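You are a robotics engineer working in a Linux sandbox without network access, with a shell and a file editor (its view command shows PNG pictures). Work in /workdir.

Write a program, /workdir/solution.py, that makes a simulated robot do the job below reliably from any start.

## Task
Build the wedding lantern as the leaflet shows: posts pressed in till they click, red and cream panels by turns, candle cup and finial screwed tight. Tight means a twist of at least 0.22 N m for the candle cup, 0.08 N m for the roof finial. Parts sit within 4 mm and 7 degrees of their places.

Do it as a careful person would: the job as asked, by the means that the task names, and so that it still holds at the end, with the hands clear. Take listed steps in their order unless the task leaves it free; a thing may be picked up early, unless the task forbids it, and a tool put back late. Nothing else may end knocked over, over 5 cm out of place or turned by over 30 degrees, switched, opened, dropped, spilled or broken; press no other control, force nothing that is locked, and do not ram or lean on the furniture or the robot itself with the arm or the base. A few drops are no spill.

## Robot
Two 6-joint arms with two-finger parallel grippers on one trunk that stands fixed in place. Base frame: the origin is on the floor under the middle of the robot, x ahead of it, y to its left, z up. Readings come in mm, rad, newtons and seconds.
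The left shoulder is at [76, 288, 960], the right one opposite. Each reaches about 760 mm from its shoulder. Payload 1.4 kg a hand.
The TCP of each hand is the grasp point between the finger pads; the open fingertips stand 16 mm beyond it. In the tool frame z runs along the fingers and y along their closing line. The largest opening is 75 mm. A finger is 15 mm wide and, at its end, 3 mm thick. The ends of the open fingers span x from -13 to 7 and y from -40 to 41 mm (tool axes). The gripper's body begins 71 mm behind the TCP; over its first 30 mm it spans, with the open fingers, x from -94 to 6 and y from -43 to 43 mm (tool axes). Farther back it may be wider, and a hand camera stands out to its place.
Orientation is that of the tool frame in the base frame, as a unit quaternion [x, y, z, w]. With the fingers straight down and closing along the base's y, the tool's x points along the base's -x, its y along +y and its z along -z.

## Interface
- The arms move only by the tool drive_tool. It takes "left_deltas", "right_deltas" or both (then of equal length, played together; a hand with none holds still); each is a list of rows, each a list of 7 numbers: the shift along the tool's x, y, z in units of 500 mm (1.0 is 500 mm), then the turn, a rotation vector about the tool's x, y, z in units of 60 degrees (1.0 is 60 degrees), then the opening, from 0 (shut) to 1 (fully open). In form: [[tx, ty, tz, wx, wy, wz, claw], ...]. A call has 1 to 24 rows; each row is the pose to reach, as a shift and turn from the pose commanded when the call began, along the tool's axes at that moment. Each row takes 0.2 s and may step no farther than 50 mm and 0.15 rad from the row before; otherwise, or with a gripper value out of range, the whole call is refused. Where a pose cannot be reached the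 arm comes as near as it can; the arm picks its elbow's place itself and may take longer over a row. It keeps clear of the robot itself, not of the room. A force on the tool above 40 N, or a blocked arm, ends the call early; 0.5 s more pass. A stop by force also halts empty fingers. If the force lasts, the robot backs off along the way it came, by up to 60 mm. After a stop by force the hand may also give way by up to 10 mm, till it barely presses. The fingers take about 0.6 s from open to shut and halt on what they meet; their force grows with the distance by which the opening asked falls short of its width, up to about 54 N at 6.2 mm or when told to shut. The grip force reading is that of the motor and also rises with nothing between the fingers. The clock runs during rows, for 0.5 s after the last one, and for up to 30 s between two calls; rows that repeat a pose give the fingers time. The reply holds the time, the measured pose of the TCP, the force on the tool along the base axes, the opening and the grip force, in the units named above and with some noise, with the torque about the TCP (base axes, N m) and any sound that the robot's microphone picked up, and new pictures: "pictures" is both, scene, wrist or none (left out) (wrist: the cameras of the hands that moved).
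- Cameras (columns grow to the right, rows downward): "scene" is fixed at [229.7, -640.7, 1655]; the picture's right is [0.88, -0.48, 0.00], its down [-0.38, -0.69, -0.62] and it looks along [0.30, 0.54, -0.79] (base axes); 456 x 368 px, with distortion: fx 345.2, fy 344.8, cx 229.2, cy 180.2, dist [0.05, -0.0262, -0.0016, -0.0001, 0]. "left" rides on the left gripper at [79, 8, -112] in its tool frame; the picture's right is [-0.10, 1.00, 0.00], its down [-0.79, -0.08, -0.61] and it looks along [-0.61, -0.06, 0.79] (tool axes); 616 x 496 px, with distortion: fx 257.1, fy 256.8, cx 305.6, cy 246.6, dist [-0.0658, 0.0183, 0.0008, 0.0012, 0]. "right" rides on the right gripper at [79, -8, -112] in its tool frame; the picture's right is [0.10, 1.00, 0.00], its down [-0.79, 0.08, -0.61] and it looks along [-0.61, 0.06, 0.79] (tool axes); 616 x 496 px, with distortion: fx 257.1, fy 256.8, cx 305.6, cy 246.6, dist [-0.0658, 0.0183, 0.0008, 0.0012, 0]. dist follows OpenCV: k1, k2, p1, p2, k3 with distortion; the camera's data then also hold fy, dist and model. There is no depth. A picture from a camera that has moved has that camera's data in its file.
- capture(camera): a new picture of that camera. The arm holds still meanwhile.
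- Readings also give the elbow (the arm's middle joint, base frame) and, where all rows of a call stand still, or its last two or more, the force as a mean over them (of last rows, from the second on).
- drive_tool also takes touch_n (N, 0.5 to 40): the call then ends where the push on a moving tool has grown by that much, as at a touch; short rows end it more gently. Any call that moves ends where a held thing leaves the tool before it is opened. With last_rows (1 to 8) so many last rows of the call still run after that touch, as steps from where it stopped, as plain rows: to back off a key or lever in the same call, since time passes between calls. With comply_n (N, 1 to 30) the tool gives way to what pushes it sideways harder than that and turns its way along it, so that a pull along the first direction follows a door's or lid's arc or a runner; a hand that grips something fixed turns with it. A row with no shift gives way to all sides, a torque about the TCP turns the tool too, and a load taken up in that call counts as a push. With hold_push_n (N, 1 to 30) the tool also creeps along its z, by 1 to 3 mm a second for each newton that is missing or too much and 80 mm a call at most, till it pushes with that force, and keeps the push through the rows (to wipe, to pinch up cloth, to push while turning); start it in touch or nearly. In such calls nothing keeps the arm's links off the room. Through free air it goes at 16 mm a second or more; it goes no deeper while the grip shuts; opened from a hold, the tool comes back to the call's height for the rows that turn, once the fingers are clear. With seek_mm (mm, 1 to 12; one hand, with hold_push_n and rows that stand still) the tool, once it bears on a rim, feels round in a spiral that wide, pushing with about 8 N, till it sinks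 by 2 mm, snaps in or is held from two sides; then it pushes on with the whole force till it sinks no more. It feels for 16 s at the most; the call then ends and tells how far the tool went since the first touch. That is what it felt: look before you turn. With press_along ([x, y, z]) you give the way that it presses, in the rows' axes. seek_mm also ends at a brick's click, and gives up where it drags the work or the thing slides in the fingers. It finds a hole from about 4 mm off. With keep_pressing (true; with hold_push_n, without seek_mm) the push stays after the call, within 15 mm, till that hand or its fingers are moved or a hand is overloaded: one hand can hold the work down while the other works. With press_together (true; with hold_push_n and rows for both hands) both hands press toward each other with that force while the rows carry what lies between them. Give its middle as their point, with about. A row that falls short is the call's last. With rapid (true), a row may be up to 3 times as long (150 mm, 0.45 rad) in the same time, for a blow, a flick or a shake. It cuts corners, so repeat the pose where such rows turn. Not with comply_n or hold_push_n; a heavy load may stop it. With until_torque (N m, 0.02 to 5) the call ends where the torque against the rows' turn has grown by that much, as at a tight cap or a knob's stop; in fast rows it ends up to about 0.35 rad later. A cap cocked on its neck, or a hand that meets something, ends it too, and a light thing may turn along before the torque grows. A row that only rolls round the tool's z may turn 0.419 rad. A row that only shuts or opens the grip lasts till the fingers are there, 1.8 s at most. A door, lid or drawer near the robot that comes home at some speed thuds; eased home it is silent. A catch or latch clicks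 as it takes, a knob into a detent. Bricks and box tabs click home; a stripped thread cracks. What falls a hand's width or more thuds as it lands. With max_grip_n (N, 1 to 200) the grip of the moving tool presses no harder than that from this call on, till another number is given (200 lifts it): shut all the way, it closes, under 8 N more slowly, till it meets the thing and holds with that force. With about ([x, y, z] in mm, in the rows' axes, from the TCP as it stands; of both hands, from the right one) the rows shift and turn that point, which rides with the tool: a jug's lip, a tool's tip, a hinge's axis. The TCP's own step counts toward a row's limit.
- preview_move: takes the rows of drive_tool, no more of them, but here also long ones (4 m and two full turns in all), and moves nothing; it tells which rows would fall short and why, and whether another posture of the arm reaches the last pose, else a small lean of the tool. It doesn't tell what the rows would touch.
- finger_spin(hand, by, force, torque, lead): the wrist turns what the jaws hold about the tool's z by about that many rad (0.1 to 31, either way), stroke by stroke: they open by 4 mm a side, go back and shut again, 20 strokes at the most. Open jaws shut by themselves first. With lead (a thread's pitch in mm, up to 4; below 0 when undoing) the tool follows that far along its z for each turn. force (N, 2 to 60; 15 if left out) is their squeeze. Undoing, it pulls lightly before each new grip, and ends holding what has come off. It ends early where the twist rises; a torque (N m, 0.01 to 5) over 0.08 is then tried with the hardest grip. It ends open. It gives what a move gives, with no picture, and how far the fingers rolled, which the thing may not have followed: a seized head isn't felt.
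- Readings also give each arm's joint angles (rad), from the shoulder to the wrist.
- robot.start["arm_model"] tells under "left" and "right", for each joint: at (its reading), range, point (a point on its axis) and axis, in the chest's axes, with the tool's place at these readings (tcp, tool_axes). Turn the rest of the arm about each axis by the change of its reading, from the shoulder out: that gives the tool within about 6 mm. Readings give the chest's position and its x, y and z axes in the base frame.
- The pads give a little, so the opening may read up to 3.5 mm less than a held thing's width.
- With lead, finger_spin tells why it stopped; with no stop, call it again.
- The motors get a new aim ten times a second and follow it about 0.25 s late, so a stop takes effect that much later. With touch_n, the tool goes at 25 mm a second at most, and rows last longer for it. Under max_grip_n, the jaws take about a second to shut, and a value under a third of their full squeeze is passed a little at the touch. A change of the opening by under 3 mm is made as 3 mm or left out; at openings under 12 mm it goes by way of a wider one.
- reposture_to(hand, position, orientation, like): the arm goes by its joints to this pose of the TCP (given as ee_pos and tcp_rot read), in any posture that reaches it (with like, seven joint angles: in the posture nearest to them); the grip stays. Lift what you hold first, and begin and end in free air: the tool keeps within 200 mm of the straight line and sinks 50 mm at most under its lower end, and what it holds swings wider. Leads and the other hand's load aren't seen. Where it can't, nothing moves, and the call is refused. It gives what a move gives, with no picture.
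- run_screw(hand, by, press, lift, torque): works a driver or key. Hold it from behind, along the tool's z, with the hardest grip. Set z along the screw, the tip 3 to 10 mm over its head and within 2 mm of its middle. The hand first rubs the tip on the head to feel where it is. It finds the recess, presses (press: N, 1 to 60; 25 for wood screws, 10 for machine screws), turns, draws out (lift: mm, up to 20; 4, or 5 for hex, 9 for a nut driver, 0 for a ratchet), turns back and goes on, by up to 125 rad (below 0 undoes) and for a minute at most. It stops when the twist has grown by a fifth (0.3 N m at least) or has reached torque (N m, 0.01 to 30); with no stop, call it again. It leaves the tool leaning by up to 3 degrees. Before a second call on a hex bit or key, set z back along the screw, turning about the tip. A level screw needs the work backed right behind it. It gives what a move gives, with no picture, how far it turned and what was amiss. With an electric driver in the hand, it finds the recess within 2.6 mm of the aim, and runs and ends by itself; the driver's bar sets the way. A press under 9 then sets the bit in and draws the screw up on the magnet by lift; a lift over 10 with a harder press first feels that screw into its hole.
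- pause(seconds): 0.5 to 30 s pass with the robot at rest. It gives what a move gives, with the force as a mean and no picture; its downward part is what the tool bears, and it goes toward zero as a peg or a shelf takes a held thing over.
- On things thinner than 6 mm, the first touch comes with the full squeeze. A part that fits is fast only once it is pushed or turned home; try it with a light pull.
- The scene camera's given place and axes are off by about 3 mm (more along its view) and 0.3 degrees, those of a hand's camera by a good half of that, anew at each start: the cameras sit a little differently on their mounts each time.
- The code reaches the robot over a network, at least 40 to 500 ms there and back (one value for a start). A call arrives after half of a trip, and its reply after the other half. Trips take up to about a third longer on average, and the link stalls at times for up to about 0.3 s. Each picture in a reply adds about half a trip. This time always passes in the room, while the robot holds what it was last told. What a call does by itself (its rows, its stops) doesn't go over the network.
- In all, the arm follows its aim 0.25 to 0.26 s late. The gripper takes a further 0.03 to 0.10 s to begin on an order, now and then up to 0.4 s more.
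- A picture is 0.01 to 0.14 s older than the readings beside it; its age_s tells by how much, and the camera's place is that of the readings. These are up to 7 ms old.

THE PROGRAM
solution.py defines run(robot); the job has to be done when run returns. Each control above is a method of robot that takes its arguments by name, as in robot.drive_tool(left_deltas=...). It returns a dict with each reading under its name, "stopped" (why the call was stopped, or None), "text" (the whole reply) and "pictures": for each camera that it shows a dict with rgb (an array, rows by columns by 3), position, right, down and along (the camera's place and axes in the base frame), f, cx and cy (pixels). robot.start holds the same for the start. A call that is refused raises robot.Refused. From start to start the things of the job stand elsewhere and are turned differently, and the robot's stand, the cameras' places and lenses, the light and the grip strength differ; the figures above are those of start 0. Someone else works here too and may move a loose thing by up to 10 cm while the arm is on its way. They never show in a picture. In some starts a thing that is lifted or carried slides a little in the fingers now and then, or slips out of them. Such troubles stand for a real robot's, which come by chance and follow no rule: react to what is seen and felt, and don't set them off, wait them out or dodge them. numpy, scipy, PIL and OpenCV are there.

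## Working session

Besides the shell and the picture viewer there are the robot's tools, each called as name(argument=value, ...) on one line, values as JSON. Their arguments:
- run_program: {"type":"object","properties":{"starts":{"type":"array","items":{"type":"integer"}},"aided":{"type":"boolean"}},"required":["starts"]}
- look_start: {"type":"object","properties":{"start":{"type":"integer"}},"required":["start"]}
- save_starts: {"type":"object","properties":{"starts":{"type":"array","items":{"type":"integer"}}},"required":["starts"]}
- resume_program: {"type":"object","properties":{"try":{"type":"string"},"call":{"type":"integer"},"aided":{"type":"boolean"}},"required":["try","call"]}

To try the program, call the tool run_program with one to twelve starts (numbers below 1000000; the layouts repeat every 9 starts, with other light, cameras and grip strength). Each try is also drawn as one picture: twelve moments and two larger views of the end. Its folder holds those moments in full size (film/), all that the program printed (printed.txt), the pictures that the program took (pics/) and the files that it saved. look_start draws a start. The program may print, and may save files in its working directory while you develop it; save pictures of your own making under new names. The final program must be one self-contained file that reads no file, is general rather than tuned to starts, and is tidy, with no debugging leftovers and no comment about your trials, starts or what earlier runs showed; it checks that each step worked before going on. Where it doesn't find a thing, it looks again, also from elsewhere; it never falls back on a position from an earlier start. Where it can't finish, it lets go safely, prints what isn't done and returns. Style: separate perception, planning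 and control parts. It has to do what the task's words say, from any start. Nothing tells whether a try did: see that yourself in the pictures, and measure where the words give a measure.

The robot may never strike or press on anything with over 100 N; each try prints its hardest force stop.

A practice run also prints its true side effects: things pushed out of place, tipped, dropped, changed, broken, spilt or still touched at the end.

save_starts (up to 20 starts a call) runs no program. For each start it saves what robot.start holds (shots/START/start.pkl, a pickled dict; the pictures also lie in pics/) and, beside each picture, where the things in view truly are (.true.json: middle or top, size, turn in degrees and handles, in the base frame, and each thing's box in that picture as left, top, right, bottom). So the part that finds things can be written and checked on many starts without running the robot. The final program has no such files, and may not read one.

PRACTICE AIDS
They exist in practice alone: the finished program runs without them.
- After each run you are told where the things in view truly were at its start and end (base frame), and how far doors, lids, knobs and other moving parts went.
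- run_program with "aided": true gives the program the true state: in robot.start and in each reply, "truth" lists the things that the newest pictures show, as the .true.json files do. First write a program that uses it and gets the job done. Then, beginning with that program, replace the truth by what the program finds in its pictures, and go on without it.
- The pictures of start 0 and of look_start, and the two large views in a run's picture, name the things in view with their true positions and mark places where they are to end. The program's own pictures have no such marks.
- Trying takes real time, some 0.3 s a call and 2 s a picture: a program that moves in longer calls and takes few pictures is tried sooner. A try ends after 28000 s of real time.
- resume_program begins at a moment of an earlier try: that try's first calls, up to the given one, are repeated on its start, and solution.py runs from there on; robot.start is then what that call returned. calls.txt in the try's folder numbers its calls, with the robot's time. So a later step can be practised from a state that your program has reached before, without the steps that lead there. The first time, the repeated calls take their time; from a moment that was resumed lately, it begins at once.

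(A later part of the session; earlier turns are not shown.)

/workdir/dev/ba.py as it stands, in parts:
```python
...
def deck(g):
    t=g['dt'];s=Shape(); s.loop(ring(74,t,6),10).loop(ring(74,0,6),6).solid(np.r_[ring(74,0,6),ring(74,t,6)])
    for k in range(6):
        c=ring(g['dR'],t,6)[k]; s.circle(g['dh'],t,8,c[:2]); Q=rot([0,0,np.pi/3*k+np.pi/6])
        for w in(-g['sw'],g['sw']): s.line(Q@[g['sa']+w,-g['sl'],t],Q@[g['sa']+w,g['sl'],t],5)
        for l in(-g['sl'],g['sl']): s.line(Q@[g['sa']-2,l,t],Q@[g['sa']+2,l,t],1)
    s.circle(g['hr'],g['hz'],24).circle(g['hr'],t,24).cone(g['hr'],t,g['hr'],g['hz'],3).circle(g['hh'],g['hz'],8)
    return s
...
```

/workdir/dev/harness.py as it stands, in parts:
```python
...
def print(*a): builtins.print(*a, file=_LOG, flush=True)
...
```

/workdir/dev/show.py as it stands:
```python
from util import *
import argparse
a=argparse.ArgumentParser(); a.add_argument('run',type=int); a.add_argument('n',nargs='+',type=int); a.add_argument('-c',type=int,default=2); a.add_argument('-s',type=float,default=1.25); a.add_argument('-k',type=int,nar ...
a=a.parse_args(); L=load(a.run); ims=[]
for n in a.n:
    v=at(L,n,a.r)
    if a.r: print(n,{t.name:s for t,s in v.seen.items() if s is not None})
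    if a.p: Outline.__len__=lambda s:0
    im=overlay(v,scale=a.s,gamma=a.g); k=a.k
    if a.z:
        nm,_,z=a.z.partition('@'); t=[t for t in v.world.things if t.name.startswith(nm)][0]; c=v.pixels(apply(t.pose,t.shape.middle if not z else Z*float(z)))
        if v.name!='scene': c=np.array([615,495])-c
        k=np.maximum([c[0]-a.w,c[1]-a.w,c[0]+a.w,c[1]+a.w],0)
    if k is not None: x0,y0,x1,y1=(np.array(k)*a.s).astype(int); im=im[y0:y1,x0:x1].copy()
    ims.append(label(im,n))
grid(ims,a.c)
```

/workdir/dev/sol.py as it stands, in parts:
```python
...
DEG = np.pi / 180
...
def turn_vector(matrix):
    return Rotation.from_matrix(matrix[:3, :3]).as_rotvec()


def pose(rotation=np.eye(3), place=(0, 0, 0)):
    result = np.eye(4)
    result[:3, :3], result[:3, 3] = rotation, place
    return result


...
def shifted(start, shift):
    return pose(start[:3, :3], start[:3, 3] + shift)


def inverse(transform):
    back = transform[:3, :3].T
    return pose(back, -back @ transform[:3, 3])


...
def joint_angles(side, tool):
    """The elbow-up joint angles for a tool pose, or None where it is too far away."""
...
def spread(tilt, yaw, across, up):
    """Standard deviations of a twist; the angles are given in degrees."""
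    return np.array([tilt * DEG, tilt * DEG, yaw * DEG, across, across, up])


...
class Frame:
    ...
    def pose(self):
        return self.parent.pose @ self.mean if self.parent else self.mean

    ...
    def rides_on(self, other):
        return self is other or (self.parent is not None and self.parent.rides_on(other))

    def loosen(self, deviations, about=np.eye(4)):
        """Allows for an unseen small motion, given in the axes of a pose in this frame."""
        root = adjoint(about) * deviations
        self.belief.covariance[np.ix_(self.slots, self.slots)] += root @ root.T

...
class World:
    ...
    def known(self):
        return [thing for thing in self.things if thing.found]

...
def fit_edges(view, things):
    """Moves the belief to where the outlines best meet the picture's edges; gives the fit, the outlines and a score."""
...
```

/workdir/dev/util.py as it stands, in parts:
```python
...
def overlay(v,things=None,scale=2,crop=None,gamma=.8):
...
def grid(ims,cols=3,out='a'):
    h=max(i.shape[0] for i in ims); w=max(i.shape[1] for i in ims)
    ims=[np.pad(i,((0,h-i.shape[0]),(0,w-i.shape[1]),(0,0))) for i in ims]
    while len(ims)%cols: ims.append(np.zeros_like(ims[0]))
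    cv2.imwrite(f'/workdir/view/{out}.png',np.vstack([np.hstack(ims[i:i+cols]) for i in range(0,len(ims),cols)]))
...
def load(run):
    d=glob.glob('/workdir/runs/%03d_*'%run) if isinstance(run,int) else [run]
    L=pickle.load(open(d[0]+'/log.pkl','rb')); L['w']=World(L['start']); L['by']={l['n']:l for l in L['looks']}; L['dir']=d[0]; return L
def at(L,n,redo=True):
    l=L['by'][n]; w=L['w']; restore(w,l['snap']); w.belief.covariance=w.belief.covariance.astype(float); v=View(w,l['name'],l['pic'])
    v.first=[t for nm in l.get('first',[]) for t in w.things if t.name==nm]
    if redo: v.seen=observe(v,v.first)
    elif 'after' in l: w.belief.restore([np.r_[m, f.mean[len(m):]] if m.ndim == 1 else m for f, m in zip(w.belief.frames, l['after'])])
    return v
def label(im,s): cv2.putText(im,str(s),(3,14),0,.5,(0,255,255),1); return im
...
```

```bash
cd /workdir; cut -c1-190 runs/021_start0/log.txt | grep -v "look #" ; grep "look #" runs/021_start0/log.txt | tail -22 | cut -c1-200
```

```text
STEP cream panel 1
     held [34.3 -0.1 104.8 | 116.6 -116.5 -20.4] 4.1
     miss 2.94 [-3.2 1.1 1.9 | 0.6 -0.5 179.4] slack 0.18
     miss 0.49 [0.1 0.5 -1.5 | -0.7 -0.3 179.7] slack 0.21
     miss 1.92 [2.0 0.8 -0.3 | 0.3 0.2 -180.0] slack 0.17
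     miss 0.43 [0.5 -0.2 0.6 | -0.2 0.1 -179.6] slack 0.15
     offset [-0.0 -0.4 8.5 | -0.2 -0.2 -179.9] [2.3 0.1 0.9]
     offset [-0.1 -0.4 2.0 | -0.2 -0.2 -179.9] [0.5 0.1 0.9]
== checkpoint s15 call 608 t 838.5 879.5
   cpu 5.3
STEP cream panel 2
     held [26.0 -0.0 106.8 | 119.4 -119.2 -15.7] 4.1
     miss 1.74 [0.4 0.8 5.3 | 0.2 -0.2 0.1] slack -0.22
     miss 0.37 [-0.4 0.0 -0.3 | 0.1 0.1 0.1] slack -0.19
     miss 1.57 [-0.2 1.2 1.8 | 0.1 0.3 -0.2] slack -0.25
     miss 0.82 [-1.1 -0.4 1.1 | -0.2 0.4 -0.2] slack -0.17
     miss 0.16 [0.2 -0.3 -0.4 | -0.2 0.2 -0.2] slack -0.17
     offset [0.4 0.6 6.4 | -0.1 0.0 -0.2] [ 0.5 -0.3  0.6]
     offset [0.5 0.6 0.0 | -0.1 0.0 -0.2] [ 0.  -0.4  0.7]
== checkpoint s16 call 635 t 838.5 919.6
   cpu 5.0
STEP cream panel 3
     held [67.8 -0.4 83.9 | 104.8 -104.6 -37.5] 4.0
     miss 6.22 [-4.7 3.7 4.5 | 0.0 0.3 0.8] slack 0.37
     miss 0.58 [-0.5 0.7 -2.5 | -0.7 -0.2 -0.2] slack 0.27
     miss 10.55 [7.8 -3.6 2.2 | 0.2 -0.9 -0.7] slack 0.01
     miss 1.96 [3.3 -0.3 1.9 | 0.0 -0.5 0.0] slack -0.25
     miss 0.48 [-0.7 -0.9 -1.3 | 0.0 0.2 0.1] slack -0.23
     offset [-0.3 -0.4 13.2 | 0.3 0.1 -0.1] [-3.6 -1.5  3.5]
cream panel 3: the cream panel 3 doesn't go in
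     held [67.8 -0.3 83.7 | 104.8 -104.5 -37.5] 4.0
     miss 5.02 [-3.5 2.9 4.7 | 0.1 0.1 0.5] slack 0.40
     miss 0.84 [-1.5 0.7 -0.6 | -0.4 0.1 0.1] slack 0.24
     miss 10.37 [7.4 -3.5 0.4 | 0.3 -0.5 -0.4] slack 0.06
     miss 1.50 [1.9 0.1 0.6 | 0.1 -0.1 -0.0] slack -0.28
     miss 0.78 [-0.9 -0.9 -0.9 | -0.0 0.1 0.0] slack -0.29
     miss 0.62 [0.9 -0.4 1.4 | 0.1 -0.2 -0.1] slack -0.29
     miss 0.71 [-1.1 -0.3 -1.5 | -0.0 0.1 0.0] slack -0.26
     miss 0.97 [1.3 0.6 1.8 | 0.2 -0.3 -0.0] slack -0.25
     miss 0.38 [1.2 0.5 0.6 | 0.2 -0.2 0.0] slack -0.25
     offset [-0.1 0.2 13.2 | 0.4 -0.1 -0.2] [ 3.7 -0.9  7.4]
cream panel 3: the cream panel 3 doesn't go in
     held [71.1 -0.4 81.3 | 103.6 -103.2 -39.1] 4.0
     miss 3.10 [-1.9 1.0 5.1 | 0.0 0.1 0.2] slack 0.24
     miss 0.71 [-1.3 -0.0 -1.9 | -0.3 0.2 0.1] slack 0.23
     miss 6.65 [7.0 -1.5 1.8 | -0.2 -1.0 -0.3] slack -0.34
     miss 2.55 [4.6 -0.1 1.9 | 0.1 -0.9 0.1] slack -0.26
     miss 2.54 [4.5 -0.1 1.8 | 0.0 -0.8 0.1] slack -0.29
     miss 2.35 [4.5 -0.1 1.9 | 0.2 -0.8 0.1] slack -0.26
     miss 2.25 [4.4 -0.1 2.0 | 0.2 -0.9 0.1] slack -0.27
     miss 2.54 [4.4 -0.0 1.9 | 0.3 -0.6 0.1] slack -0.26
     miss 2.61 [4.3 0.0 2.0 | 0.5 -0.5 0.1] slack -0.24
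     miss 2.34 [4.3 0.0 2.0 | 0.6 -0.5 0.1] slack -0.24
     miss 2.12 [4.2 0.1 2.0 | 0.7 -0.6 0.1] slack -0.23
     miss 2.33 [4.1 0.5 2.0 | 1.0 -0.6 0.0] slack -0.20
cream panel 3: the cream panel 3 doesn't line up
     held [72.3 -0.5 79.9 | 103.0 -102.7 -39.8] 4.0
     miss 4.80 [-5.0 1.3 4.0 | -0.1 0.4 0.6] slack 0.23
     miss 0.31 [-0.4 -0.2 -1.8 | -0.5 -0.2 -0.1] slack 0.29
     miss 10.67 [8.4 -1.4 2.4 | 0.7 -0.9 -0.2] slack 0.18
     miss 2.07 [4.2 -0.7 2.2 | 0.0 -0.5 -0.1] slack -0.24
     miss 2.30 [4.2 -0.7 2.2 | 0.1 -0.7 -0.1] slack -0.27
     miss 2.15 [4.1 -0.6 2.2 | 0.1 -0.8 -0.1] slack -0.29
     miss 2.49 [4.1 -0.6 2.2 | 0.1 -0.7 -0.0] slack -0.28
     miss 2.30 [4.1 -0.6 2.2 | 0.3 -0.7 0.1] slack -0.25
     miss 2.21 [4.0 -0.3 2.3 | 0.6 -0.5 0.0] slack -0.22
     miss 2.18 [4.0 0.1 2.2 | 0.7 -0.5 0.0] slack -0.22
     miss 2.20 [3.9 0.8 2.2 | 1.1 -0.5 0.1] slack -0.21
     miss 2.36 [3.8 2.4 1.7 | 0.7 -0.7 0.0] slack -0.24
cream panel 3: the cream panel 3 doesn't line up
     held [74.9 -0.5 76.7 | 101.7 -101.4 -41.3] 4.0
     miss 2.30 [-2.3 -0.3 3.2 | -0.3 0.2 0.2] slack 0.11
     miss 0.84 [-0.7 0.2 1.7 | -0.2 0.1 0.3] slack 0.15
     miss 9.71 [15.4 0.7 1.8 | 0.2 -2.8 -0.1] slack -0.29
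     miss 3.90 [7.3 0.5 2.8 | 0.3 -1.6 0.5] slack -0.28
     miss 4.12 [7.3 0.4 2.8 | 0.2 -1.3 0.3] slack -0.27
     miss 3.99 [7.2 0.5 2.9 | 0.5 -1.4 0.2] slack -0.23
     miss 3.97 [7.2 0.5 2.9 | 0.5 -1.6 0.1] slack -0.28
     miss 4.21 [7.2 0.6 2.9 | 0.6 -1.2 0.0] slack -0.27
     miss 4.43 [7.0 0.5 2.9 | 0.6 -1.0 0.0] slack -0.27
     miss 3.82 [7.0 0.7 2.9 | 0.7 -1.0 0.1] slack -0.25
     miss 3.64 [6.8 0.6 3.0 | 0.9 -1.3 -0.0] slack -0.27
     miss 3.90 [6.8 0.7 3.0 | 1.0 -0.9 0.1] slack -0.28
cream panel 3: the cream panel 3 doesn't line up
     slip? 0.81
     held [75.4 -0.5 71.8 | 100.4 -100.3 -42.6] 4.0
     miss 2.96 [0.7 1.7 4.0 | -0.1 -0.4 0.1] slack 0.02
     miss 1.00 [0.3 1.6 2.5 | 0.0 -0.4 0.1] slack 0.02
     miss 9.18 [15.9 0.7 2.9 | 0.2 -3.0 0.4] slack -0.27
     miss 8.73 [16.0 0.6 2.2 | 0.3 -3.1 0.4] slack -0.31
     miss 9.06 [15.8 0.6 2.2 | 0.3 -2.9 0.4] slack -0.30
     miss 8.31 [15.7 0.5 2.3 | 0.3 -2.9 0.3] slack -0.30
     miss 8.14 [15.3 0.5 2.4 | 0.6 -2.7 0.4] slack -0.31
     miss 8.11 [15.2 0.3 2.3 | 0.9 -2.9 0.6] slack -0.27
     miss 7.99 [14.7 0.4 2.4 | 0.3 -2.8 0.2] slack -0.28
     miss 7.51 [14.4 0.4 2.4 | 0.2 -2.7 0.3] slack -0.27
     miss 7.41 [14.1 0.3 2.3 | 0.4 -2.8 0.3] slack -0.27
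     miss 7.25 [13.7 0.3 2.3 | 0.3 -2.6 0.3] slack -0.28
cream panel 3: the cream panel 3 doesn't line up
     slip? 0.79
     held [75.1 -0.4 82.8 | 103.7 -103.8 -38.5] 4.0
     miss 1.91 [-0.2 -1.2 3.0 | 0.1 0.3 -0.4] slack 0.08
     miss 0.71 [-0.4 -1.2 1.7 | 0.1 0.3 -0.2] slack 0.07
     miss 9.44 [8.0 -3.5 1.1 | -0.1 -0.7 -0.8] slack -0.73
     miss 0.34 [0.6 0.0 -1.0 | 0.7 0.2 0.1] slack -0.35
     offset [-0.3 0.9 7.7 | 1.0 0.5 0.3] [ 4.1  1.4 -0.1]
     offset [-0.0 1.0 2.1 | 1.1 0.4 0.3] [-2.5 -0.5 -0.7]
== checkpoint s17 call 815 t 838.5 1148.5
   cpu 36.5
STEP checking the panels
     height red panel 1 -1.999984697847026
     height red panel 2 0.4999996023790345
     height red panel 3 1.498671143542424
     height cream panel 1 1.9999903842521007
     height cream panel 2 -1.9999945779306927
     height cream panel 3 -1.5005533460591778
== checkpoint s18 call 817 t 838.5 1153.2
   cpu 0.6
STEP the crown
   #827 drive_tool stopped in row 2 (left hand): the held thing left the tool; the commanded pose is now the measured one []
the crown: stopped in row 2 (left hand): the held thing left the tool; the commanded pose is now the measured one
     held [6.4 -52.1 17.3 | 0.0 -140.1 -0.1] 23.8
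     miss 2.88 [1.7 1.9 6.9 | 0.8 0.2 -60.0] slack -0.04
     miss 1.32 [-0.8 2.3 -3.8 | 0.4 0.6 -60.1] slack 0.01
     miss 0.98 [-0.7 1.6 -2.3 | 0.2 0.0 -60.1] slack -0.04
     miss 0.50 [0.3 -0.5 1.8 | -0.1 -0.4 -60.1] slack -0.04
     offset [-0.4 0.7 5.2 | 0.1 -0.1 -60.1] [-2.8  2.2 -1.7]
     offset [-0.1 -1.2 1.4 | -0.4 -0.1 -60.0] [ 2.7 -0.9  1.8]
== checkpoint s19 call 856 t 1214.8 1157.3
   cpu 6.6
STEP the roof
     held [39.7 0.0 39.5 | -55.7 -119.4 26.5] 24.7
     miss 3.37 [-5.0 -1.7 1.0 | 1.3 1.3 59.6] slack 0.22
     miss 1.99 [-3.7 0.4 -3.3 | 1.0 0.3 60.3] slack 0.14
     miss 0.53 [-1.3 -0.1 -0.5 | 0.5 -0.2 60.2] slack 0.14
     offset [3.0 -1.8 -6.8 | -0.7 0.3 60.6] [-1.   0.2  0.5]
     offset [0.7 -0.7 2.1 | 0.4 0.4 60.3] [ 0.7 -1.5  2.2]
== checkpoint s20 call 879 t 1249.9 1157.3
   cpu 3.4
  look #821 left crown True n183 a0.94 d[-1.5  3.1 -0.6] seen 2 missed [] 0.2s
  look #823 left crown True n162 a0.96 d[-0.4  1.2 -0. ] seen 2 missed [] 0.2s
  look #831 left seen 1 missed [] 0.1s
  look #834 left crown True n183 a0.95 d[ 0.1  4.4 -0.4] seen 2 missed [] 0.2s
  look #836 left crown True n161 a0.95 d[ 0.  -1.3 -0.1] seen 2 missed [] 0.2s
  look #842 left crown True n147 a0.91 d[ 0.2 -0.6  0. ] seen 11 missed [] 0.3s
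  look #843 left deck True n19 a0.79 d[-0.1  0.1  0.1] crown True n147 a0.92 d[ 0. -0. -0.] seen 10 missed [] 0.3s
  look #845 left deck True n18 a0.78 d[0.3 0.2 0.5] crown True n147 a0.86 d[-0.  0. -0.] seen 8 missed ['post 2'] 0.6s
  look #847 left deck True n16 a0.81 d[0.9 0.8 0.1] crown True n147 a0.94 d[ 0. -0.  0.] seen 9 missed [] 0.6s
  look #849 left deck True n13 a0.85 d[-0.2  0.2 -0.6] crown True n147 a0.93 d[ 0. -0.  0.] seen 11 missed [] 0.3s
  look #851 left deck True n18 a0.72 d[-0.8 -0.2  0.3] crown True n147 a0.93 d[-0.  0. -0.] seen 8 missed ['post 2'] 0.7s
  look #853 left deck True n19 a0.68 d[-0.9 -0.1  0.1] crown True n147 a0.90 d[-0.  0. -0.] seen 8 missed ['post 2'] 0.6s
  look #856 left deck None n7 a1.00 d[-1.  -0.6  0.7] crown True n183 a0.92 d[-0.9 -0.4  0.9] seen 5 missed ['post 2'] 0.3s
  look #859 left roof True n95 a0.80 d[-0.   2.2 -0.9] seen 1 missed [] 0.2s
  look #861 left roof True n94 a0.78 d[-0.3 -0.9 -0. ] seen 1 missed [] 0.2s
  look #867 left roof True n80 a0.84 d[ 0.9 -0.5  0.1] seen 3 missed [] 0.2s
  look #868 left crown True n22 a1.00 d[ 0.1  0.  -0. ] roof True n80 a0.85 d[ 0. -0. -0.] seen 3 missed [] 0.2s
  look #870 left crown True n15 a1.00 d[0.6 0.3 0.1] roof True n80 a0.88 d[-0.  0.  0.] seen 3 missed [] 0.3s
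  look #872 left crown True n22 a1.00 d[-0.3 -0.  -0.2] roof True n80 a0.84 d[-0.  0. -0.] seen 3 missed [] 0.3s
  look #874 left crown True n48 a0.27 d[-1.9  3.3 10.5] roof True n70 a0.89 d[0. 0. 0.] seen 3 missed [] 0.3s
  look #876 left crown False n16 a0.12 d[ 0.1  0.3 -0.4] roof True n79 a0.87 d[-0.8  0.3 -0.1] seen 2 missed ['crown'] 0.3s
  look #879 left crown None n0 a0.00 d[-0.5 -0.2  1.2] roof True n90 a0.79 d[-0.1 -0.4  1.8] seen 2 missed [] 0.2s
```

View /workdir/runs/021_start0/film.png

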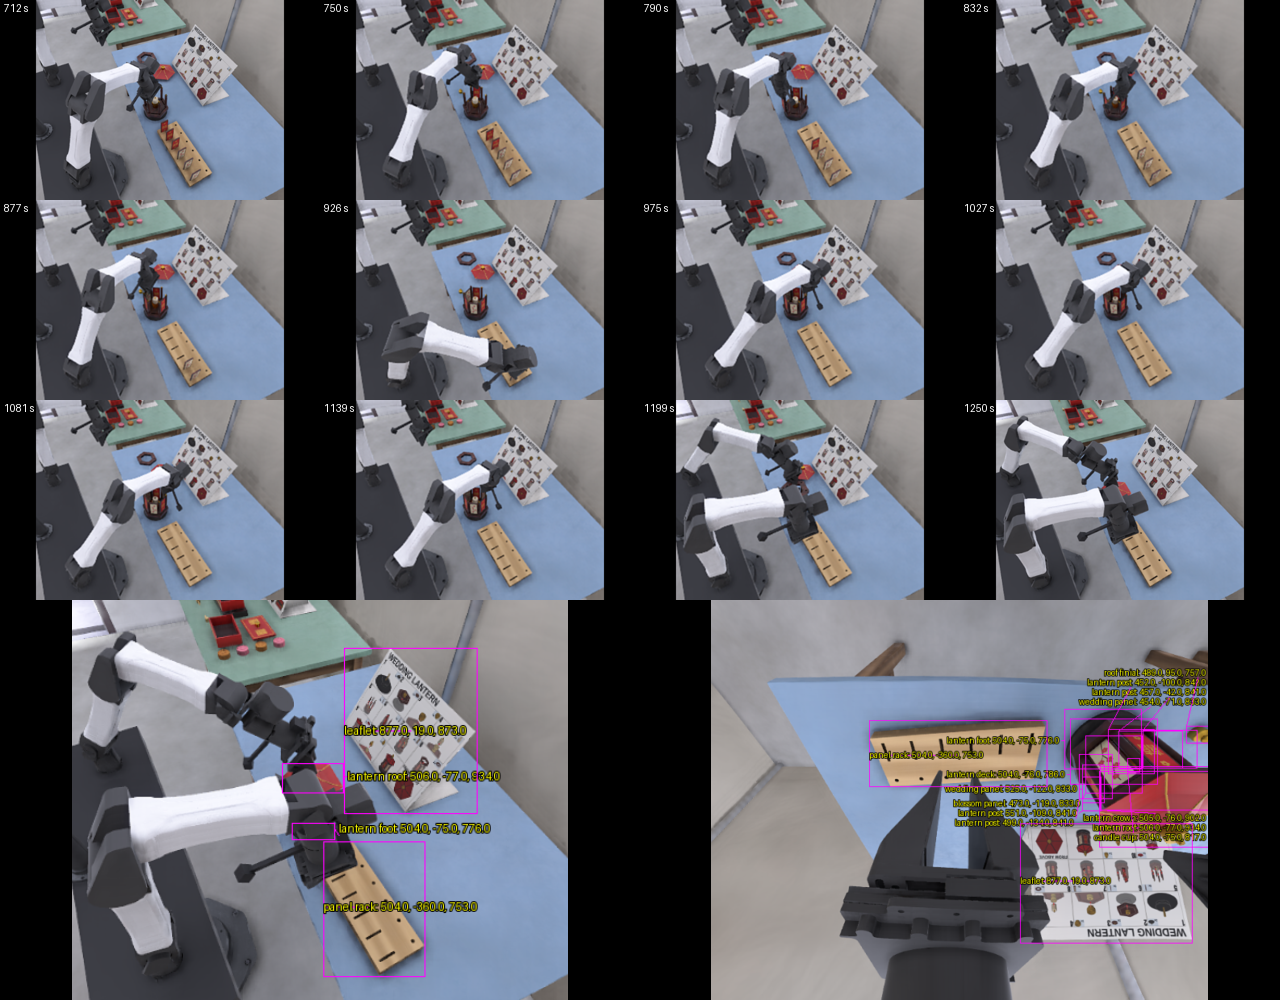

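```bash
cd /workdir/dev; grep "look #6[3-9]" ../runs/021_start0/log.txt | cut -c1-210 | sed -n 4,32p; python3 - <<'EOF'
from util import *
L=load(21)
for k,(n,a,r) in enumerate(L['calls'],584):
    if 823<=k<=829: print(k,n,{x:y for x,y in a.items() if 'deltas' not in x},r['left_ee_pos'],r['left_width'],r['left_grasp_force'],r['left_wrist_force'],r['stopped'],r['time_s'])
    if 646<=k<=660 or 678<=k<=696: print(k,r['right_ee_pos'],r['right_wrist_force'],r['right_moment'],np.array(r['right_joint angles'])/DEG)
EOF
python3 show.py 21 648 650 654 690 -s 1.1
```

```text
  look #638 right cream panel 3 True n50 a1.00 d[ 0.5 -3.3  0.6] seen 2 missed [] 0.2s
  look #640 right cream panel 3 True n50 a0.84 d[-0.7  0.1 -0.1] seen 2 missed [] 0.2s
  look #646 right cream panel 3 True n48 a0.96 d[0.5 1.9 0.7] seen 12 missed ['cream panel 2'] 0.3s
  look #648 right deck True n18 a0.94 d[ 5.2 -3.6  0.7] cream panel 3 True n48 a0.88 d[-0.  -0.1  0. ] seen 12 missed ['red panel 3', 'cream panel 2'] 0.6s
  look #650 right deck True n27 a0.89 d[ 0.2 -0.9  0.5] cream panel 3 True n48 a0.96 d[-0. -0.  0.] seen 11 missed ['post 6', 'red panel 3', 'cream panel 2'] 0.6s
  look #652 right deck True n33 a0.70 d[-6.2  2.1 -0.9] cream panel 3 None n35 a0.94 d[-0. -0.  0.] seen 10 missed ['cream panel 2'] 0.5s
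  look #654 right deck True n28 a0.75 d[-0.3  0.8 -0.5] cream panel 3 None n7 a1.00 d[ 0. -0.  0.] seen 11 missed ['cream panel 2'] 0.6s
  look #656 right deck True n31 a0.74 d[-0.4 -0.1 -0.1] cream panel 3 None n5 a1.00 d[ 0. -0.  0.] seen 10 missed ['cream panel 2'] 0.3s
  look #658 right deck True n33 a0.70 d[-1.1  0.7 -1.5] cream panel 3 None n5 a1.00 d[ 0.  0. -0.] seen 11 missed ['cream panel 2'] 0.4s
  look #663 right cream panel 3 True n48 a0.92 d[-0.  -0.   0.1] seen 12 missed ['cream panel 2'] 0.3s
  look #665 right deck True n19 a0.84 d[ 4.3 -3.1  0.7] cream panel 3 True n48 a0.92 d[-0.  -0.1  0. ] seen 12 missed ['cream panel 2'] 0.6s
  look #667 right deck True n24 a0.75 d[ 0.6 -1.4 -0. ] cream panel 3 True n48 a0.94 d[-0.  -0.1  0. ] seen 11 missed ['red panel 1', 'red panel 3', 'cream panel 2'] 0.6s
  look #669 right deck True n41 a0.80 d[-5.7  1.9 -0.7] cream panel 3 True n35 a0.91 d[-0. -0. -0.] seen 11 missed ['cream panel 2'] 0.3s
  look #671 right deck True n28 a0.75 d[-1.   0.7 -0.2] cream panel 3 None n6 a1.00 d[-0.  0. -0.] seen 12 missed ['cream panel 2'] 0.3s
  look #673 right deck True n31 a0.74 d[-0.5  0.8 -0.2] cream panel 3 None n5 a1.00 d[-0.  0. -0.] seen 11 missed ['cream panel 2'] 0.3s
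  look #675 right deck True n28 a0.75 d[-0.4  0.  -0.4] cream panel 3 None n6 a1.00 d[-0. -0.  0.] seen 10 missed ['cream panel 2'] 0.3s
  look #677 right deck True n31 a0.74 d[-0.2  0.3  0.4] cream panel 3 None n5 a1.00 d[-0.  0. -0.] seen 11 missed ['cream panel 2'] 0.4s
  look #679 right deck True n27 a0.78 d[-0.6  0.2 -0.7] cream panel 3 None n6 a1.00 d[-0.  0. -0.] seen 11 missed ['cream panel 2'] 0.3s
  look #681 right deck True n28 a0.75 d[ 0.1  0.1 -0. ] cream panel 3 None n6 a1.00 d[-0.  0. -0.] seen 11 missed ['cream panel 2'] 0.4s
  look #683 right deck True n31 a0.71 d[-0.3  0.3 -1.4] cream panel 3 None n5 a1.00 d[-0.  0. -0.] seen 11 missed ['cream panel 2'] 0.4s
  look #688 right cream panel 3 True n48 a0.88 d[-0.2 -3.8 -0.2] seen 12 missed ['cream panel 2'] 0.3s
  look #690 right deck True n15 a0.87 d[ 2.7 -2.4  0.2] cream panel 3 True n48 a0.85 d[-0.  -0.2 -0. ] seen 12 missed ['red panel 1', 'cream panel 2'] 0.4s
  look #692 right deck True n19 a0.74 d[ 0.4 -0.2  0.5] cream panel 3 True n48 a0.81 d[-0.  -0.1  0. ] seen 13 missed ['cream panel 2'] 0.4s
  look #694 right deck True n23 a0.74 d[-6.3  3.  -1.3] cream panel 3 True n35 a0.86 d[-0.  -0.2  0.1] seen 12 missed ['cream panel 2'] 0.6s
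  look #696 right deck True n23 a0.83 d[-0.9  0.3 -0.6] cream panel 3 None n21 a0.81 d[-0. -0.  0.] seen 11 missed ['cream panel 2'] 0.4s
  look #698 right deck True n23 a0.83 d[-0.2  0.2  0. ] cream panel 3 True n22 a0.77 d[-0.  0. -0.] seen 12 missed ['cream panel 2'] 0.4s
646 [576.9, -122.0, 916.4] [-4.8, -0.5, -1.3] [-0.01, 0.01, -0.01] [ 11.8   55.69   0.    40.62  66.29  52.43 -68.98]
647 [578.0, -79.7, 917.9] [-8.8, -1.9, -1.7] [0.01, -0.04, 0.02] [ 16.27  59.82   0.    32.77  66.92  53.8  -64.57]
648 [577.9, -79.6, 918.2] [-4.6, -2.1, -0.6] [-0.02, -0.06, 0.01] [ 16.27  59.82   0.    32.77  66.92  53.8  -64.57]
649 [580.7, -81.5, 911.9] [9.1, 2.3, 1.0] [0.02, 0.05, -0.03] [ 16.27  59.01   0.    35.7   64.23  54.77 -63.83]
650 [580.6, -81.6, 911.4] [4.9, 1.0, 0.4] [0.01, 0.03, 0.0] [ 16.27  59.01   0.    35.7   64.23  54.77 -63.83]
651 [562.9, -83.1, 909.9] [6.1, 1.8, 1.3] [-0.01, 0.02, 0.0] [ 16.39  51.22   0.    50.82  56.72  53.97 -63.43]
652 [562.8, -83.1, 909.7] [4.5, 1.1, -0.7] [0.01, 0.0, 0.03] [ 16.39  51.28   0.    50.82  56.72  53.97 -63.43]
653 [558.1, -76.4, 909.0] [0.6, -0.2, 0.9] [0.0, -0.07, -0.01] [ 17.19  51.28   0.    50.82  57.18  53.8  -63.71]
654 [558.1, -76.4, 908.9] [0.3, 1.0, 0.7] [0.03, -0.05, 0.03] [ 17.19  51.28   0.    50.82  57.18  53.8  -63.71]
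655 [555.3, -77.2, 905.4] [0.7, 0.5, 0.0] [-0.06, 0.01, -0.04] [ 17.07  51.22   0.    51.68  57.12  53.51 -63.71]
656 [555.2, -77.1, 905.5] [3.0, 0.3, -0.1] [-0.03, 0.01, 0.04] [ 17.19  51.22   0.    51.68  57.12  53.57 -63.71]
657 [554.6, -76.6, 901.3] [-4.9, -1.5, 4.4] [-0.18, 0.13, -0.02] [ 17.19  50.82   0.    53.51  55.29  53.4  -63.43]
658 [554.6, -76.5, 901.4] [-3.6, -1.5, 3.5] [-0.21, 0.11, -0.02] [ 17.19  50.71   0.    53.51  55.29  53.4  -63.43]
659 [555.8, -76.0, 911.1] [-0.2, 0.6, -0.5] [0.01, -0.02, -0.02] [ 17.19  51.22   0.    50.42  57.98  53.4  -63.48]
660 [576.6, -81.3, 916.4] [-9.7, -2.6, -1.3] [-0.02, -0.01, -0.07] [ 16.1   59.99   0.    32.77  67.38  53.51 -64.52]
678 [555.6, -75.2, 908.1] [-3.5, -1.2, -0.9] [0.02, -0.01, 0.01] [ 17.3   50.82   0.    51.91  56.61  53.51 -63.48]
679 [555.6, -75.2, 908.1] [-3.3, -1.2, -0.9] [-0.01, -0.03, 0.02] [ 17.3   50.82   0.    51.91  56.61  53.51 -63.48]
680 [555.1, -75.2, 906.3] [-8.4, -2.0, -1.5] [0.04, -0.03, 0.05] [ 17.3   50.82   0.    52.43  56.21  53.51 -63.48]
681 [555.6, -75.2, 906.9] [-3.4, -1.3, -1.0] [0.01, -0.04, 0.05] [ 17.3   50.82   0.    52.31  56.21  53.51 -63.48]
682 [554.2, -75.6, 901.4] [4.0, -1.1, 8.0] [-0.37, 0.19, 0.01] [ 17.3   50.08   0.    54.72  54.32  53.4  -63.2 ]
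683 [554.2, -75.5, 901.4] [3.7, -0.9, 7.4] [-0.38, 0.18, -0.01] [ 17.3   50.19   0.    54.72  54.32  53.4  -63.2 ]
684 [555.4, -75.3, 910.6] [-5.3, -1.2, -0.4] [0.01, 0.01, -0.01] [ 17.19  50.82   0.    51.51  57.12  53.4  -63.31]
685 [576.7, -81.2, 915.6] [-5.1, -0.4, -0.9] [-0.01, -0.01, 0.01] [ 16.1   58.9    0.    35.12  65.72  53.51 -64.11]
686 [576.7, -81.2, 915.7] [-4.6, -1.5, -0.9] [-0.05, 0.01, 0.0] [ 16.1   58.9    0.    35.12  65.6   53.51 -64.11]
687 [576.1, -119.7, 917.2] [-1.0, 0.2, 0.4] [0.0, 0.01, 0.0] [ 12.09  55.69   0.    40.39  66.52  52.6  -69.39]
688 [576.1, -119.7, 917.1] [-2.2, -0.3, 0.0] [0.02, 0.01, -0.02] [ 12.09  55.69   0.    40.39  66.52  52.6  -69.39]
689 [577.9, -80.6, 918.1] [-6.8, -1.5, -2.3] [0.03, -0.04, 0.02] [ 15.58  57.58   0.    37.7   63.43  51.68 -64.4 ]
690 [577.9, -80.6, 918.2] [-3.9, -1.3, -0.9] [0.0, -0.02, 0.0] [ 15.58  57.58   0.    37.82  63.43  51.68 -64.4 ]
691 [579.4, -80.8, 913.2] [6.6, 0.4, 0.9] [0.07, 0.05, -0.01] [ 15.58  57.93   0.    38.22  62.62  52.02 -64.4 ]
692 [578.8, -81.1, 911.6] [4.1, 0.1, 0.6] [-0.01, 0.03, 0.0] [ 15.58  57.81   0.    38.67  62.4   52.02 -64.4 ]
693 [560.2, -76.4, 909.3] [7.0, 1.6, 2.4] [-0.11, 0.03, -0.01] [ 16.67  50.31   0.    53.29  54.37  52.31 -63.48]
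694 [560.1, -76.4, 909.1] [6.1, 0.7, 2.3] [-0.09, 0.06, 0.0] [ 16.67  50.31   0.    53.29  54.37  52.2  -63.48]
695 [557.5, -75.8, 908.3] [-4.3, -0.9, -0.3] [-0.05, -0.02, -0.07] [ 16.67  49.79   0.    54.37  53.97  51.8  -63.71]
696 [557.5, -75.8, 908.4] [-3.8, -1.4, -0.2] [-0.01, -0.05, -0.05] [ 16.67  49.79   0.    54.37  53.97  51.8  -63.71]
823 drive_tool {'pictures': 'wrist'} [638.1, 409.5, 771.8] 40.3 0.0 [1.0, -1.2, 1.5] None 1165.4
824 drive_tool {} [637.9, 411.0, 767.2] 40.3 0.1 [-2.3, -0.5, 1.0] None 1166.4
825 drive_tool {'max_grip_n': 200.0} [637.8, 411.0, 766.8] 23.8 54.2 [-2.5, 0.1, 0.1] None 1167.4
826 drive_tool {} [635.3, 411.4, 782.6] 23.5 53.4 [1.6, 0.0, -1.1] None 1168.8
827 drive_tool {} [634.8, 411.1, 786.7] 0.0 38.0 [-1.1, -0.7, -0.3] stopped in row 2 (left hand): the held thing left the tool; the commanded pose is now the measured one 1170.4
828 drive_tool {'max_grip_n': 200.0} [634.8, 411.1, 786.8] 0.0 37.3 [-0.6, -0.7, -0.2] None 1171.1
829 reposture_to {'hand': 'left', 'position': [634.8, 411.1, 786.8], 'orientation': [-0.16902315775902813, 0.915125380766336, 0.07601041414015465, 0.3580490560812548], 'like': [-0.157, 0.951, 0.0, 1.354, 0.101, 1.73, 0.147]} [635.1, 410.8, 786.9] 0.0 38.3 [-2.1, -0.7, -0.8] None 1171.9
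```

View /workdir/view/a.png

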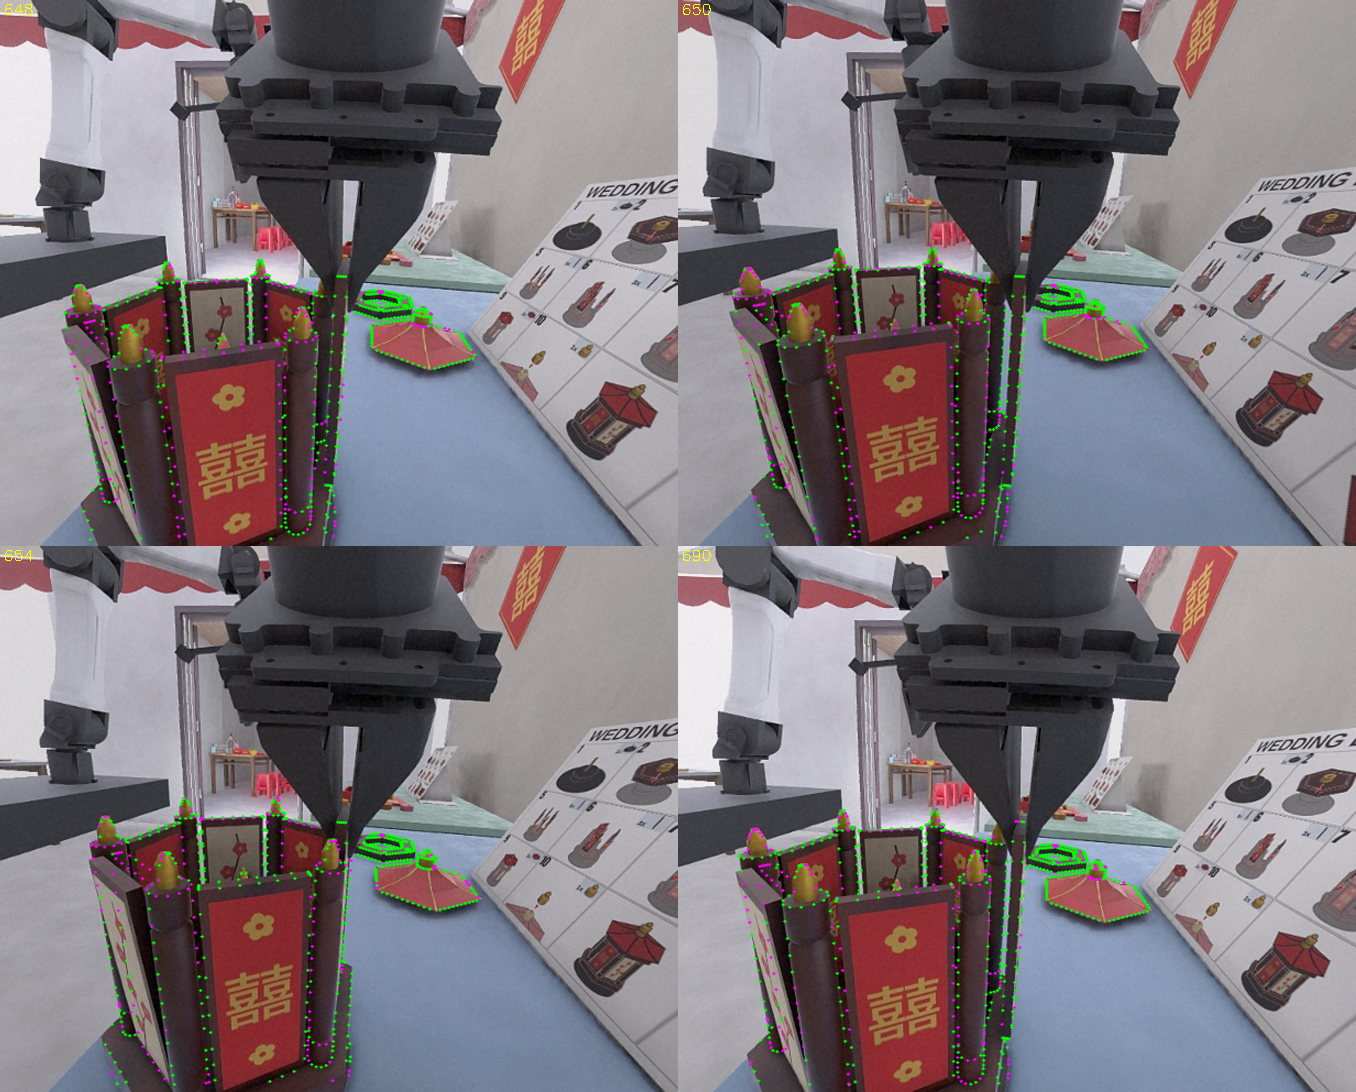

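```bash
cd /workdir/dev; cat > t9.py <<'EOF'
from util import *
import sys
L=load(int(sys.argv[1])); lo,hi=int(sys.argv[2]),int(sys.argv[3])
ref=at(L,int(sys.argv[4]),False); w=ref.world; fixed={t:(t.parent,t.mean.copy()) for t in w.things}; cam={k:c.mean.copy() for k,c in w.cameras.items()}
for l in L['looks']:
    if not lo<=l['n']<=hi or 'after' not in l: continue
    v=at(L,l['n'],False); arm=w.arms[v.name]; D=w.deck.pose; C=v.camera.pose
    for t,(p,m) in fixed.items():
        if t.parent is p and not isinstance(p,Arm): t.mean=m.copy()
    w.belief.covariance*=0
    for p in w.panels:
        if p.parent is w.deck: p.loosen(np.array([.3*DEG,2.5*DEG,.5*DEG,.3,.5,.3]))
    v.camera.mean=inverse(arm.pose)@w.deck.pose@inverse(D)@C
    v.camera.loosen(spread(.7,.7,2,2))
    things=[t for t in w.known() if not t.rides_on(arm) and t is not w.foot and t.root is not w.rack]
    for k in range(2): fit,ol,sc=fit_edges(v,things)
    T=v.camera.pose@inverse(cam[v.name]); q=joint_angles(v.name,shifted(T,-arm.mean[18:21]))
    print(l['n'],'%.2f'%sc,sum(map(len,ol)),arm.angles/DEG,(q-arm.angles)/DEG, (T-arm.reading)[:3,3], turn_vector(T@inverse(arm.reading))/DEG)
EOF
python3 t9.py 21 590 700 658
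```

```text
593 0.89 736 [36.43 48.62 50.15 58.26 93.31  9.78] [0.16 0.36 0.12 3.14 0.58 0.84] [ -8.89 -10.1   -7.54] [-2.31  2.72 -0.83]
595 0.87 765 [35.43 42.91 60.81 53.77 93.23  9.46] [ 0.15  0.65 -0.31  3.36  0.53  0.8 ] [-8.56 -9.64 -7.8 ] [-2.3   2.85 -0.78]
597 0.87 761 [35.3  42.75 61.93 52.44 92.3   9.26] [ 0.16  0.52 -0.1   3.27  0.54  0.81] [-8.98 -9.74 -7.86] [-2.29  2.86 -0.78]
599 0.89 760 [33.58 41.81 64.06 51.2  91.89  7.14] [ 0.19  0.55 -0.2   3.27  0.65  0.91] [-8.89 -9.21 -7.56] [-2.22  2.83 -0.89]
601 0.87 760 [33.61 41.97 63.59 51.52 92.18  6.74] [0.13 0.37 0.09 3.02 0.47 0.78] [-8.87 -9.31 -7.39] [-2.04  2.78 -0.77]
603 0.88 740 [33.62 41.77 66.12 48.96 92.31  6.95] [ 0.06  0.69 -0.55  3.55  0.43  0.82] [-8.36 -9.52 -7.15] [-2.11  2.97 -0.86]
605 0.87 723 [33.65 41.97 67.29 47.59 92.33  6.98] [ 0.02  0.62 -0.45  3.48  0.42  0.77] [-8.32 -9.89 -7.07] [-2.1   2.95 -0.85]
608 0.88 821 [33.6  41.8  61.92 53.24 92.27  6.94] [ 0.1   0.55 -0.24  3.27  0.53  0.82] [-8.43 -9.45 -7.41] [-2.13  2.84 -0.85]
610 0.94 70 [-18.91  31.6   84.41  46.67  85.46 -19.85] [ 0.22  1.62 -2.51  4.47 -0.41  1.13] [-4.3   3.92 -3.21] [ 1.84  3.25 -0.76]
612 0.97 46 [-19.54  33.08  88.01  41.48  85.39 -20.11] [ 0.26  1.76 -2.67  4.66 -0.44  1.24] [-4.09  4.45 -3.91] [ 1.99  3.39 -0.81]
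618 0.88 561 [ 23.41  28.61  82.98  57.44 102.61  56.39] [-0.37  0.2   0.16  2.74  0.32  0.61] [ -7.54 -10.17  -4.5 ] [-1.37  2.64 -1.01]
620 0.87 532 [ 23.96  33.26  75.46  60.27 102.54  56.84] [-0.32  0.1   0.22  2.78  0.37  0.63] [ -7.8  -10.31  -4.24] [-1.44  2.61 -0.99]
622 0.85 522 [ 23.92  33.29  76.7   58.92 102.27  56.7 ] [-0.29  0.1   0.24  2.72  0.39  0.72] [ -7.7  -10.01  -4.33] [-1.42  2.55 -1.06]
624 0.83 502 [ 24.96  37.09  70.82  61.12 102.32  58.08] [-0.35  0.06  0.28  2.71  0.39  0.73] [ -7.39 -10.67  -4.28] [-1.45  2.52 -1.11]
626 0.84 494 [ 24.9   37.15  70.86  61.03 101.99  58.05] [-0.26  0.12  0.2   2.79  0.4   0.74] [ -7.7  -10.11  -4.38] [-1.49  2.57 -1.05]
628 0.82 496 [ 24.91  37.27  71.03  60.98 102.09  58.08] [-0.26  0.19  0.03  2.92  0.47  0.74] [ -7.5  -10.18  -4.12] [-1.57  2.57 -1.05]
630 0.84 473 [ 24.92  37.61  72.8   58.86 102.25  58.07] [-0.3   0.22  0.03  2.93  0.42  0.74] [ -7.52 -10.4   -4.3 ] [-1.54  2.62 -1.09]
632 0.83 448 [ 24.95  37.79  73.95  57.54 102.26  58.11] [-0.31  0.31 -0.13  3.06  0.46  0.75] [ -7.3  -10.55  -4.26] [-1.6   2.65 -1.11]
635 0.81 552 [ 24.87  37.36  69.51  62.43 102.29  57.66] [-0.22  0.2   0.16  2.87  0.45  0.8 ] [-7.94 -9.91 -4.72] [-1.57  2.64 -1.06]
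638 0.00 0 [-30.33  19.08 110.09  11.34  71.69 -25.55] [ 0.05  1.26 -1.63  4.05 -0.9   1.37] [-2.87  5.42 -9.12] [ 3.37  2.8  -0.42]
640 0.00 0 [-30.87  22.48 112.02   6.23  71.43 -25.92] [ 0.25  1.29 -1.65  3.98 -0.91  1.38] [-1.83  6.76 -9.42] [ 3.38  2.72 -0.23]
646 0.83 683 [ 11.76  55.8   40.44  66.38  52.4  -68.99] [ 0.58 -0.6   1.88  2.69  0.22  1.36] [-16.51  -0.96  -8.51] [-0.93  4.71 -0.52]
648 0.85 640 [ 16.29  59.59  33.18  66.68  53.76 -64.58] [ 0.91 -1.89  4.6   1.51  0.23  1.38] [-20.31  -0.17 -10.56] [-1.32  4.86 -0.22]
650 0.80 646 [ 16.29  59.09  35.58  64.29  54.8  -63.77] [ 0.88 -1.23  3.42  2.05  0.15  1.32] [-19.53   0.12 -11.01] [-1.24  4.85 -0.19]
652 0.82 642 [ 16.41  51.28  50.75  56.76  53.94 -63.5 ] [ 0.41  0.69 -0.84  3.98  0.37  1.17] [-12.26  -3.21  -8.03] [-1.33  4.32 -0.61]
654 0.85 664 [ 17.2   51.26  50.89  57.06  53.85 -63.61] [ 0.05  0.84 -1.18  4.28  0.24  0.96] [-10.91  -6.17  -7.49] [-1.31  4.31 -0.76]
656 0.83 664 [ 17.15  51.09  51.87  56.91  53.61 -63.66] [ 0.14  0.82 -1.18  4.25  0.34  1.03] [-11.04  -5.6   -7.21] [-1.39  4.27 -0.76]
658 0.84 655 [ 17.14  50.76  53.51  55.39  53.32 -63.46] [ 0.08  0.47 -0.93  4.03  0.49  1.16] [-10.45  -6.38  -5.55] [-1.42  4.02 -0.96]
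663 0.84 687 [ 11.91  55.6   40.96  66.12  52.41 -69.3 ] [ 0.86 -0.41  1.44  3.    0.25  1.33] [-17.32   1.31  -8.39] [-1.    4.74 -0.23]
665 0.82 650 [ 16.16  59.17  34.08  65.99  53.62 -64.53] [ 0.84 -1.67  4.18  1.63  0.18  1.47] [-19.63  -0.37 -10.56] [-1.23  4.86 -0.34]
667 0.83 641 [ 16.15  59.69  34.11  65.55  54.25 -64.36] [ 0.93 -1.7   4.25  1.53  0.29  1.57] [-19.84   0.14 -10.57] [-1.3   4.82 -0.38]
669 0.84 646 [ 16.21  52.05  49.75  57.45  53.54 -64.03] [ 0.47  0.53 -0.54  3.83  0.34  1.26] [-13.04  -2.7   -7.94] [-1.29  4.38 -0.6 ]
671 0.83 658 [ 17.19  51.37  50.97  57.09  53.57 -63.56] [ 0.05  0.78 -1.08  4.19  0.29  0.99] [-10.89  -6.29  -7.46] [-1.34  4.26 -0.8 ]
673 0.84 651 [ 17.26  50.81  52.34  56.53  53.57 -63.57] [ 0.03  0.78 -1.11  4.18  0.34  1.08] [-10.67  -6.57  -7.32] [-1.38  4.27 -0.91]
675 0.83 668 [ 17.25  50.86  51.86  56.67  53.59 -63.49] [ 0.03  0.83 -1.26  4.29  0.29  0.96] [-10.53  -6.4   -7.09] [-1.34  4.22 -0.8 ]
677 0.84 654 [ 17.33  50.71  52.64  56.28  53.59 -63.49] [ 0.03  0.86 -1.24  4.23  0.32  1.05] [-10.42  -6.46  -7.4 ] [-1.37  4.26 -0.88]
679 0.83 657 [ 17.31  50.69  52.17  56.37  53.54 -63.45] [ 0.01  1.04 -1.75  4.59  0.32  0.98] [-9.98 -6.48 -6.7 ] [-1.37  4.24 -0.84]
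681 0.82 659 [ 17.31  50.69  52.45  56.1   53.54 -63.45] [ 0.02  0.94 -1.55  4.47  0.33  0.98] [-10.18  -6.46  -6.79] [-1.38  4.22 -0.83]
683 0.84 652 [ 17.28  50.11  54.8   54.2   53.42 -63.23] [-0.02  0.72 -1.43  4.45  0.34  1.06] [-10.12  -6.8   -5.48] [-1.34  4.16 -0.93]
688 0.84 685 [ 12.06  55.72  40.41  66.5   52.53 -69.41] [ 0.85 -0.45  1.53  2.91  0.25  1.36] [-17.33   1.27  -8.47] [-1.    4.71 -0.26]
690 0.83 651 [ 15.63  57.58  37.72  63.42  51.76 -64.48] [ 0.69 -0.85  2.43  2.53  0.19  1.39] [-17.81  -1.18  -9.95] [-1.2   4.83 -0.41]
692 0.84 641 [ 15.65  57.66  38.96  62.17  52.12 -64.3 ] [ 0.71 -0.63  2.12  2.73  0.15  1.24] [-17.96  -0.89 -10.48] [-1.2   4.85 -0.26]
694 0.85 645 [ 16.66  50.32  53.29  54.38  52.21 -63.45] [ 0.04  0.81 -1.22  4.26  0.39  1.02] [-10.35  -6.31  -7.52] [-1.36  4.25 -0.85]
696 0.83 641 [ 16.71  49.79  54.44  53.93  51.85 -63.66] [ 0.05  0.75 -1.27  4.24  0.36  0.96] [-10.05  -6.05  -6.67] [-1.32  4.11 -0.78]
698 0.84 639 [ 16.74  50.05  53.95  54.31  51.8  -63.66] [ 0.02  0.66 -1.1   4.12  0.43  0.99] [-10.01  -6.53  -6.7 ] [-1.37  4.08 -0.86]
700 0.84 641 [ 16.67  49.71  54.71  53.75  51.56 -63.72] [ 0.01  0.84 -1.5   4.4   0.47  1.04] [-9.64 -6.58 -6.51] [-1.42  4.16 -0.91]
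```

```bash
cd /workdir/dev; cat >> t9.py <<'EOF'
    if str(l['n']) in sys.argv[5:]: IM=globals().get('IM',[])+[label(overlay(v,scale=2,gamma=.6)[330:,60:900],l['n'])]
if sys.argv[5:]: grid(IM,2)
EOF
python3 t9.py 21 646 656 658 646 648 652 656 >/dev/null
```

```text
(no output)
```

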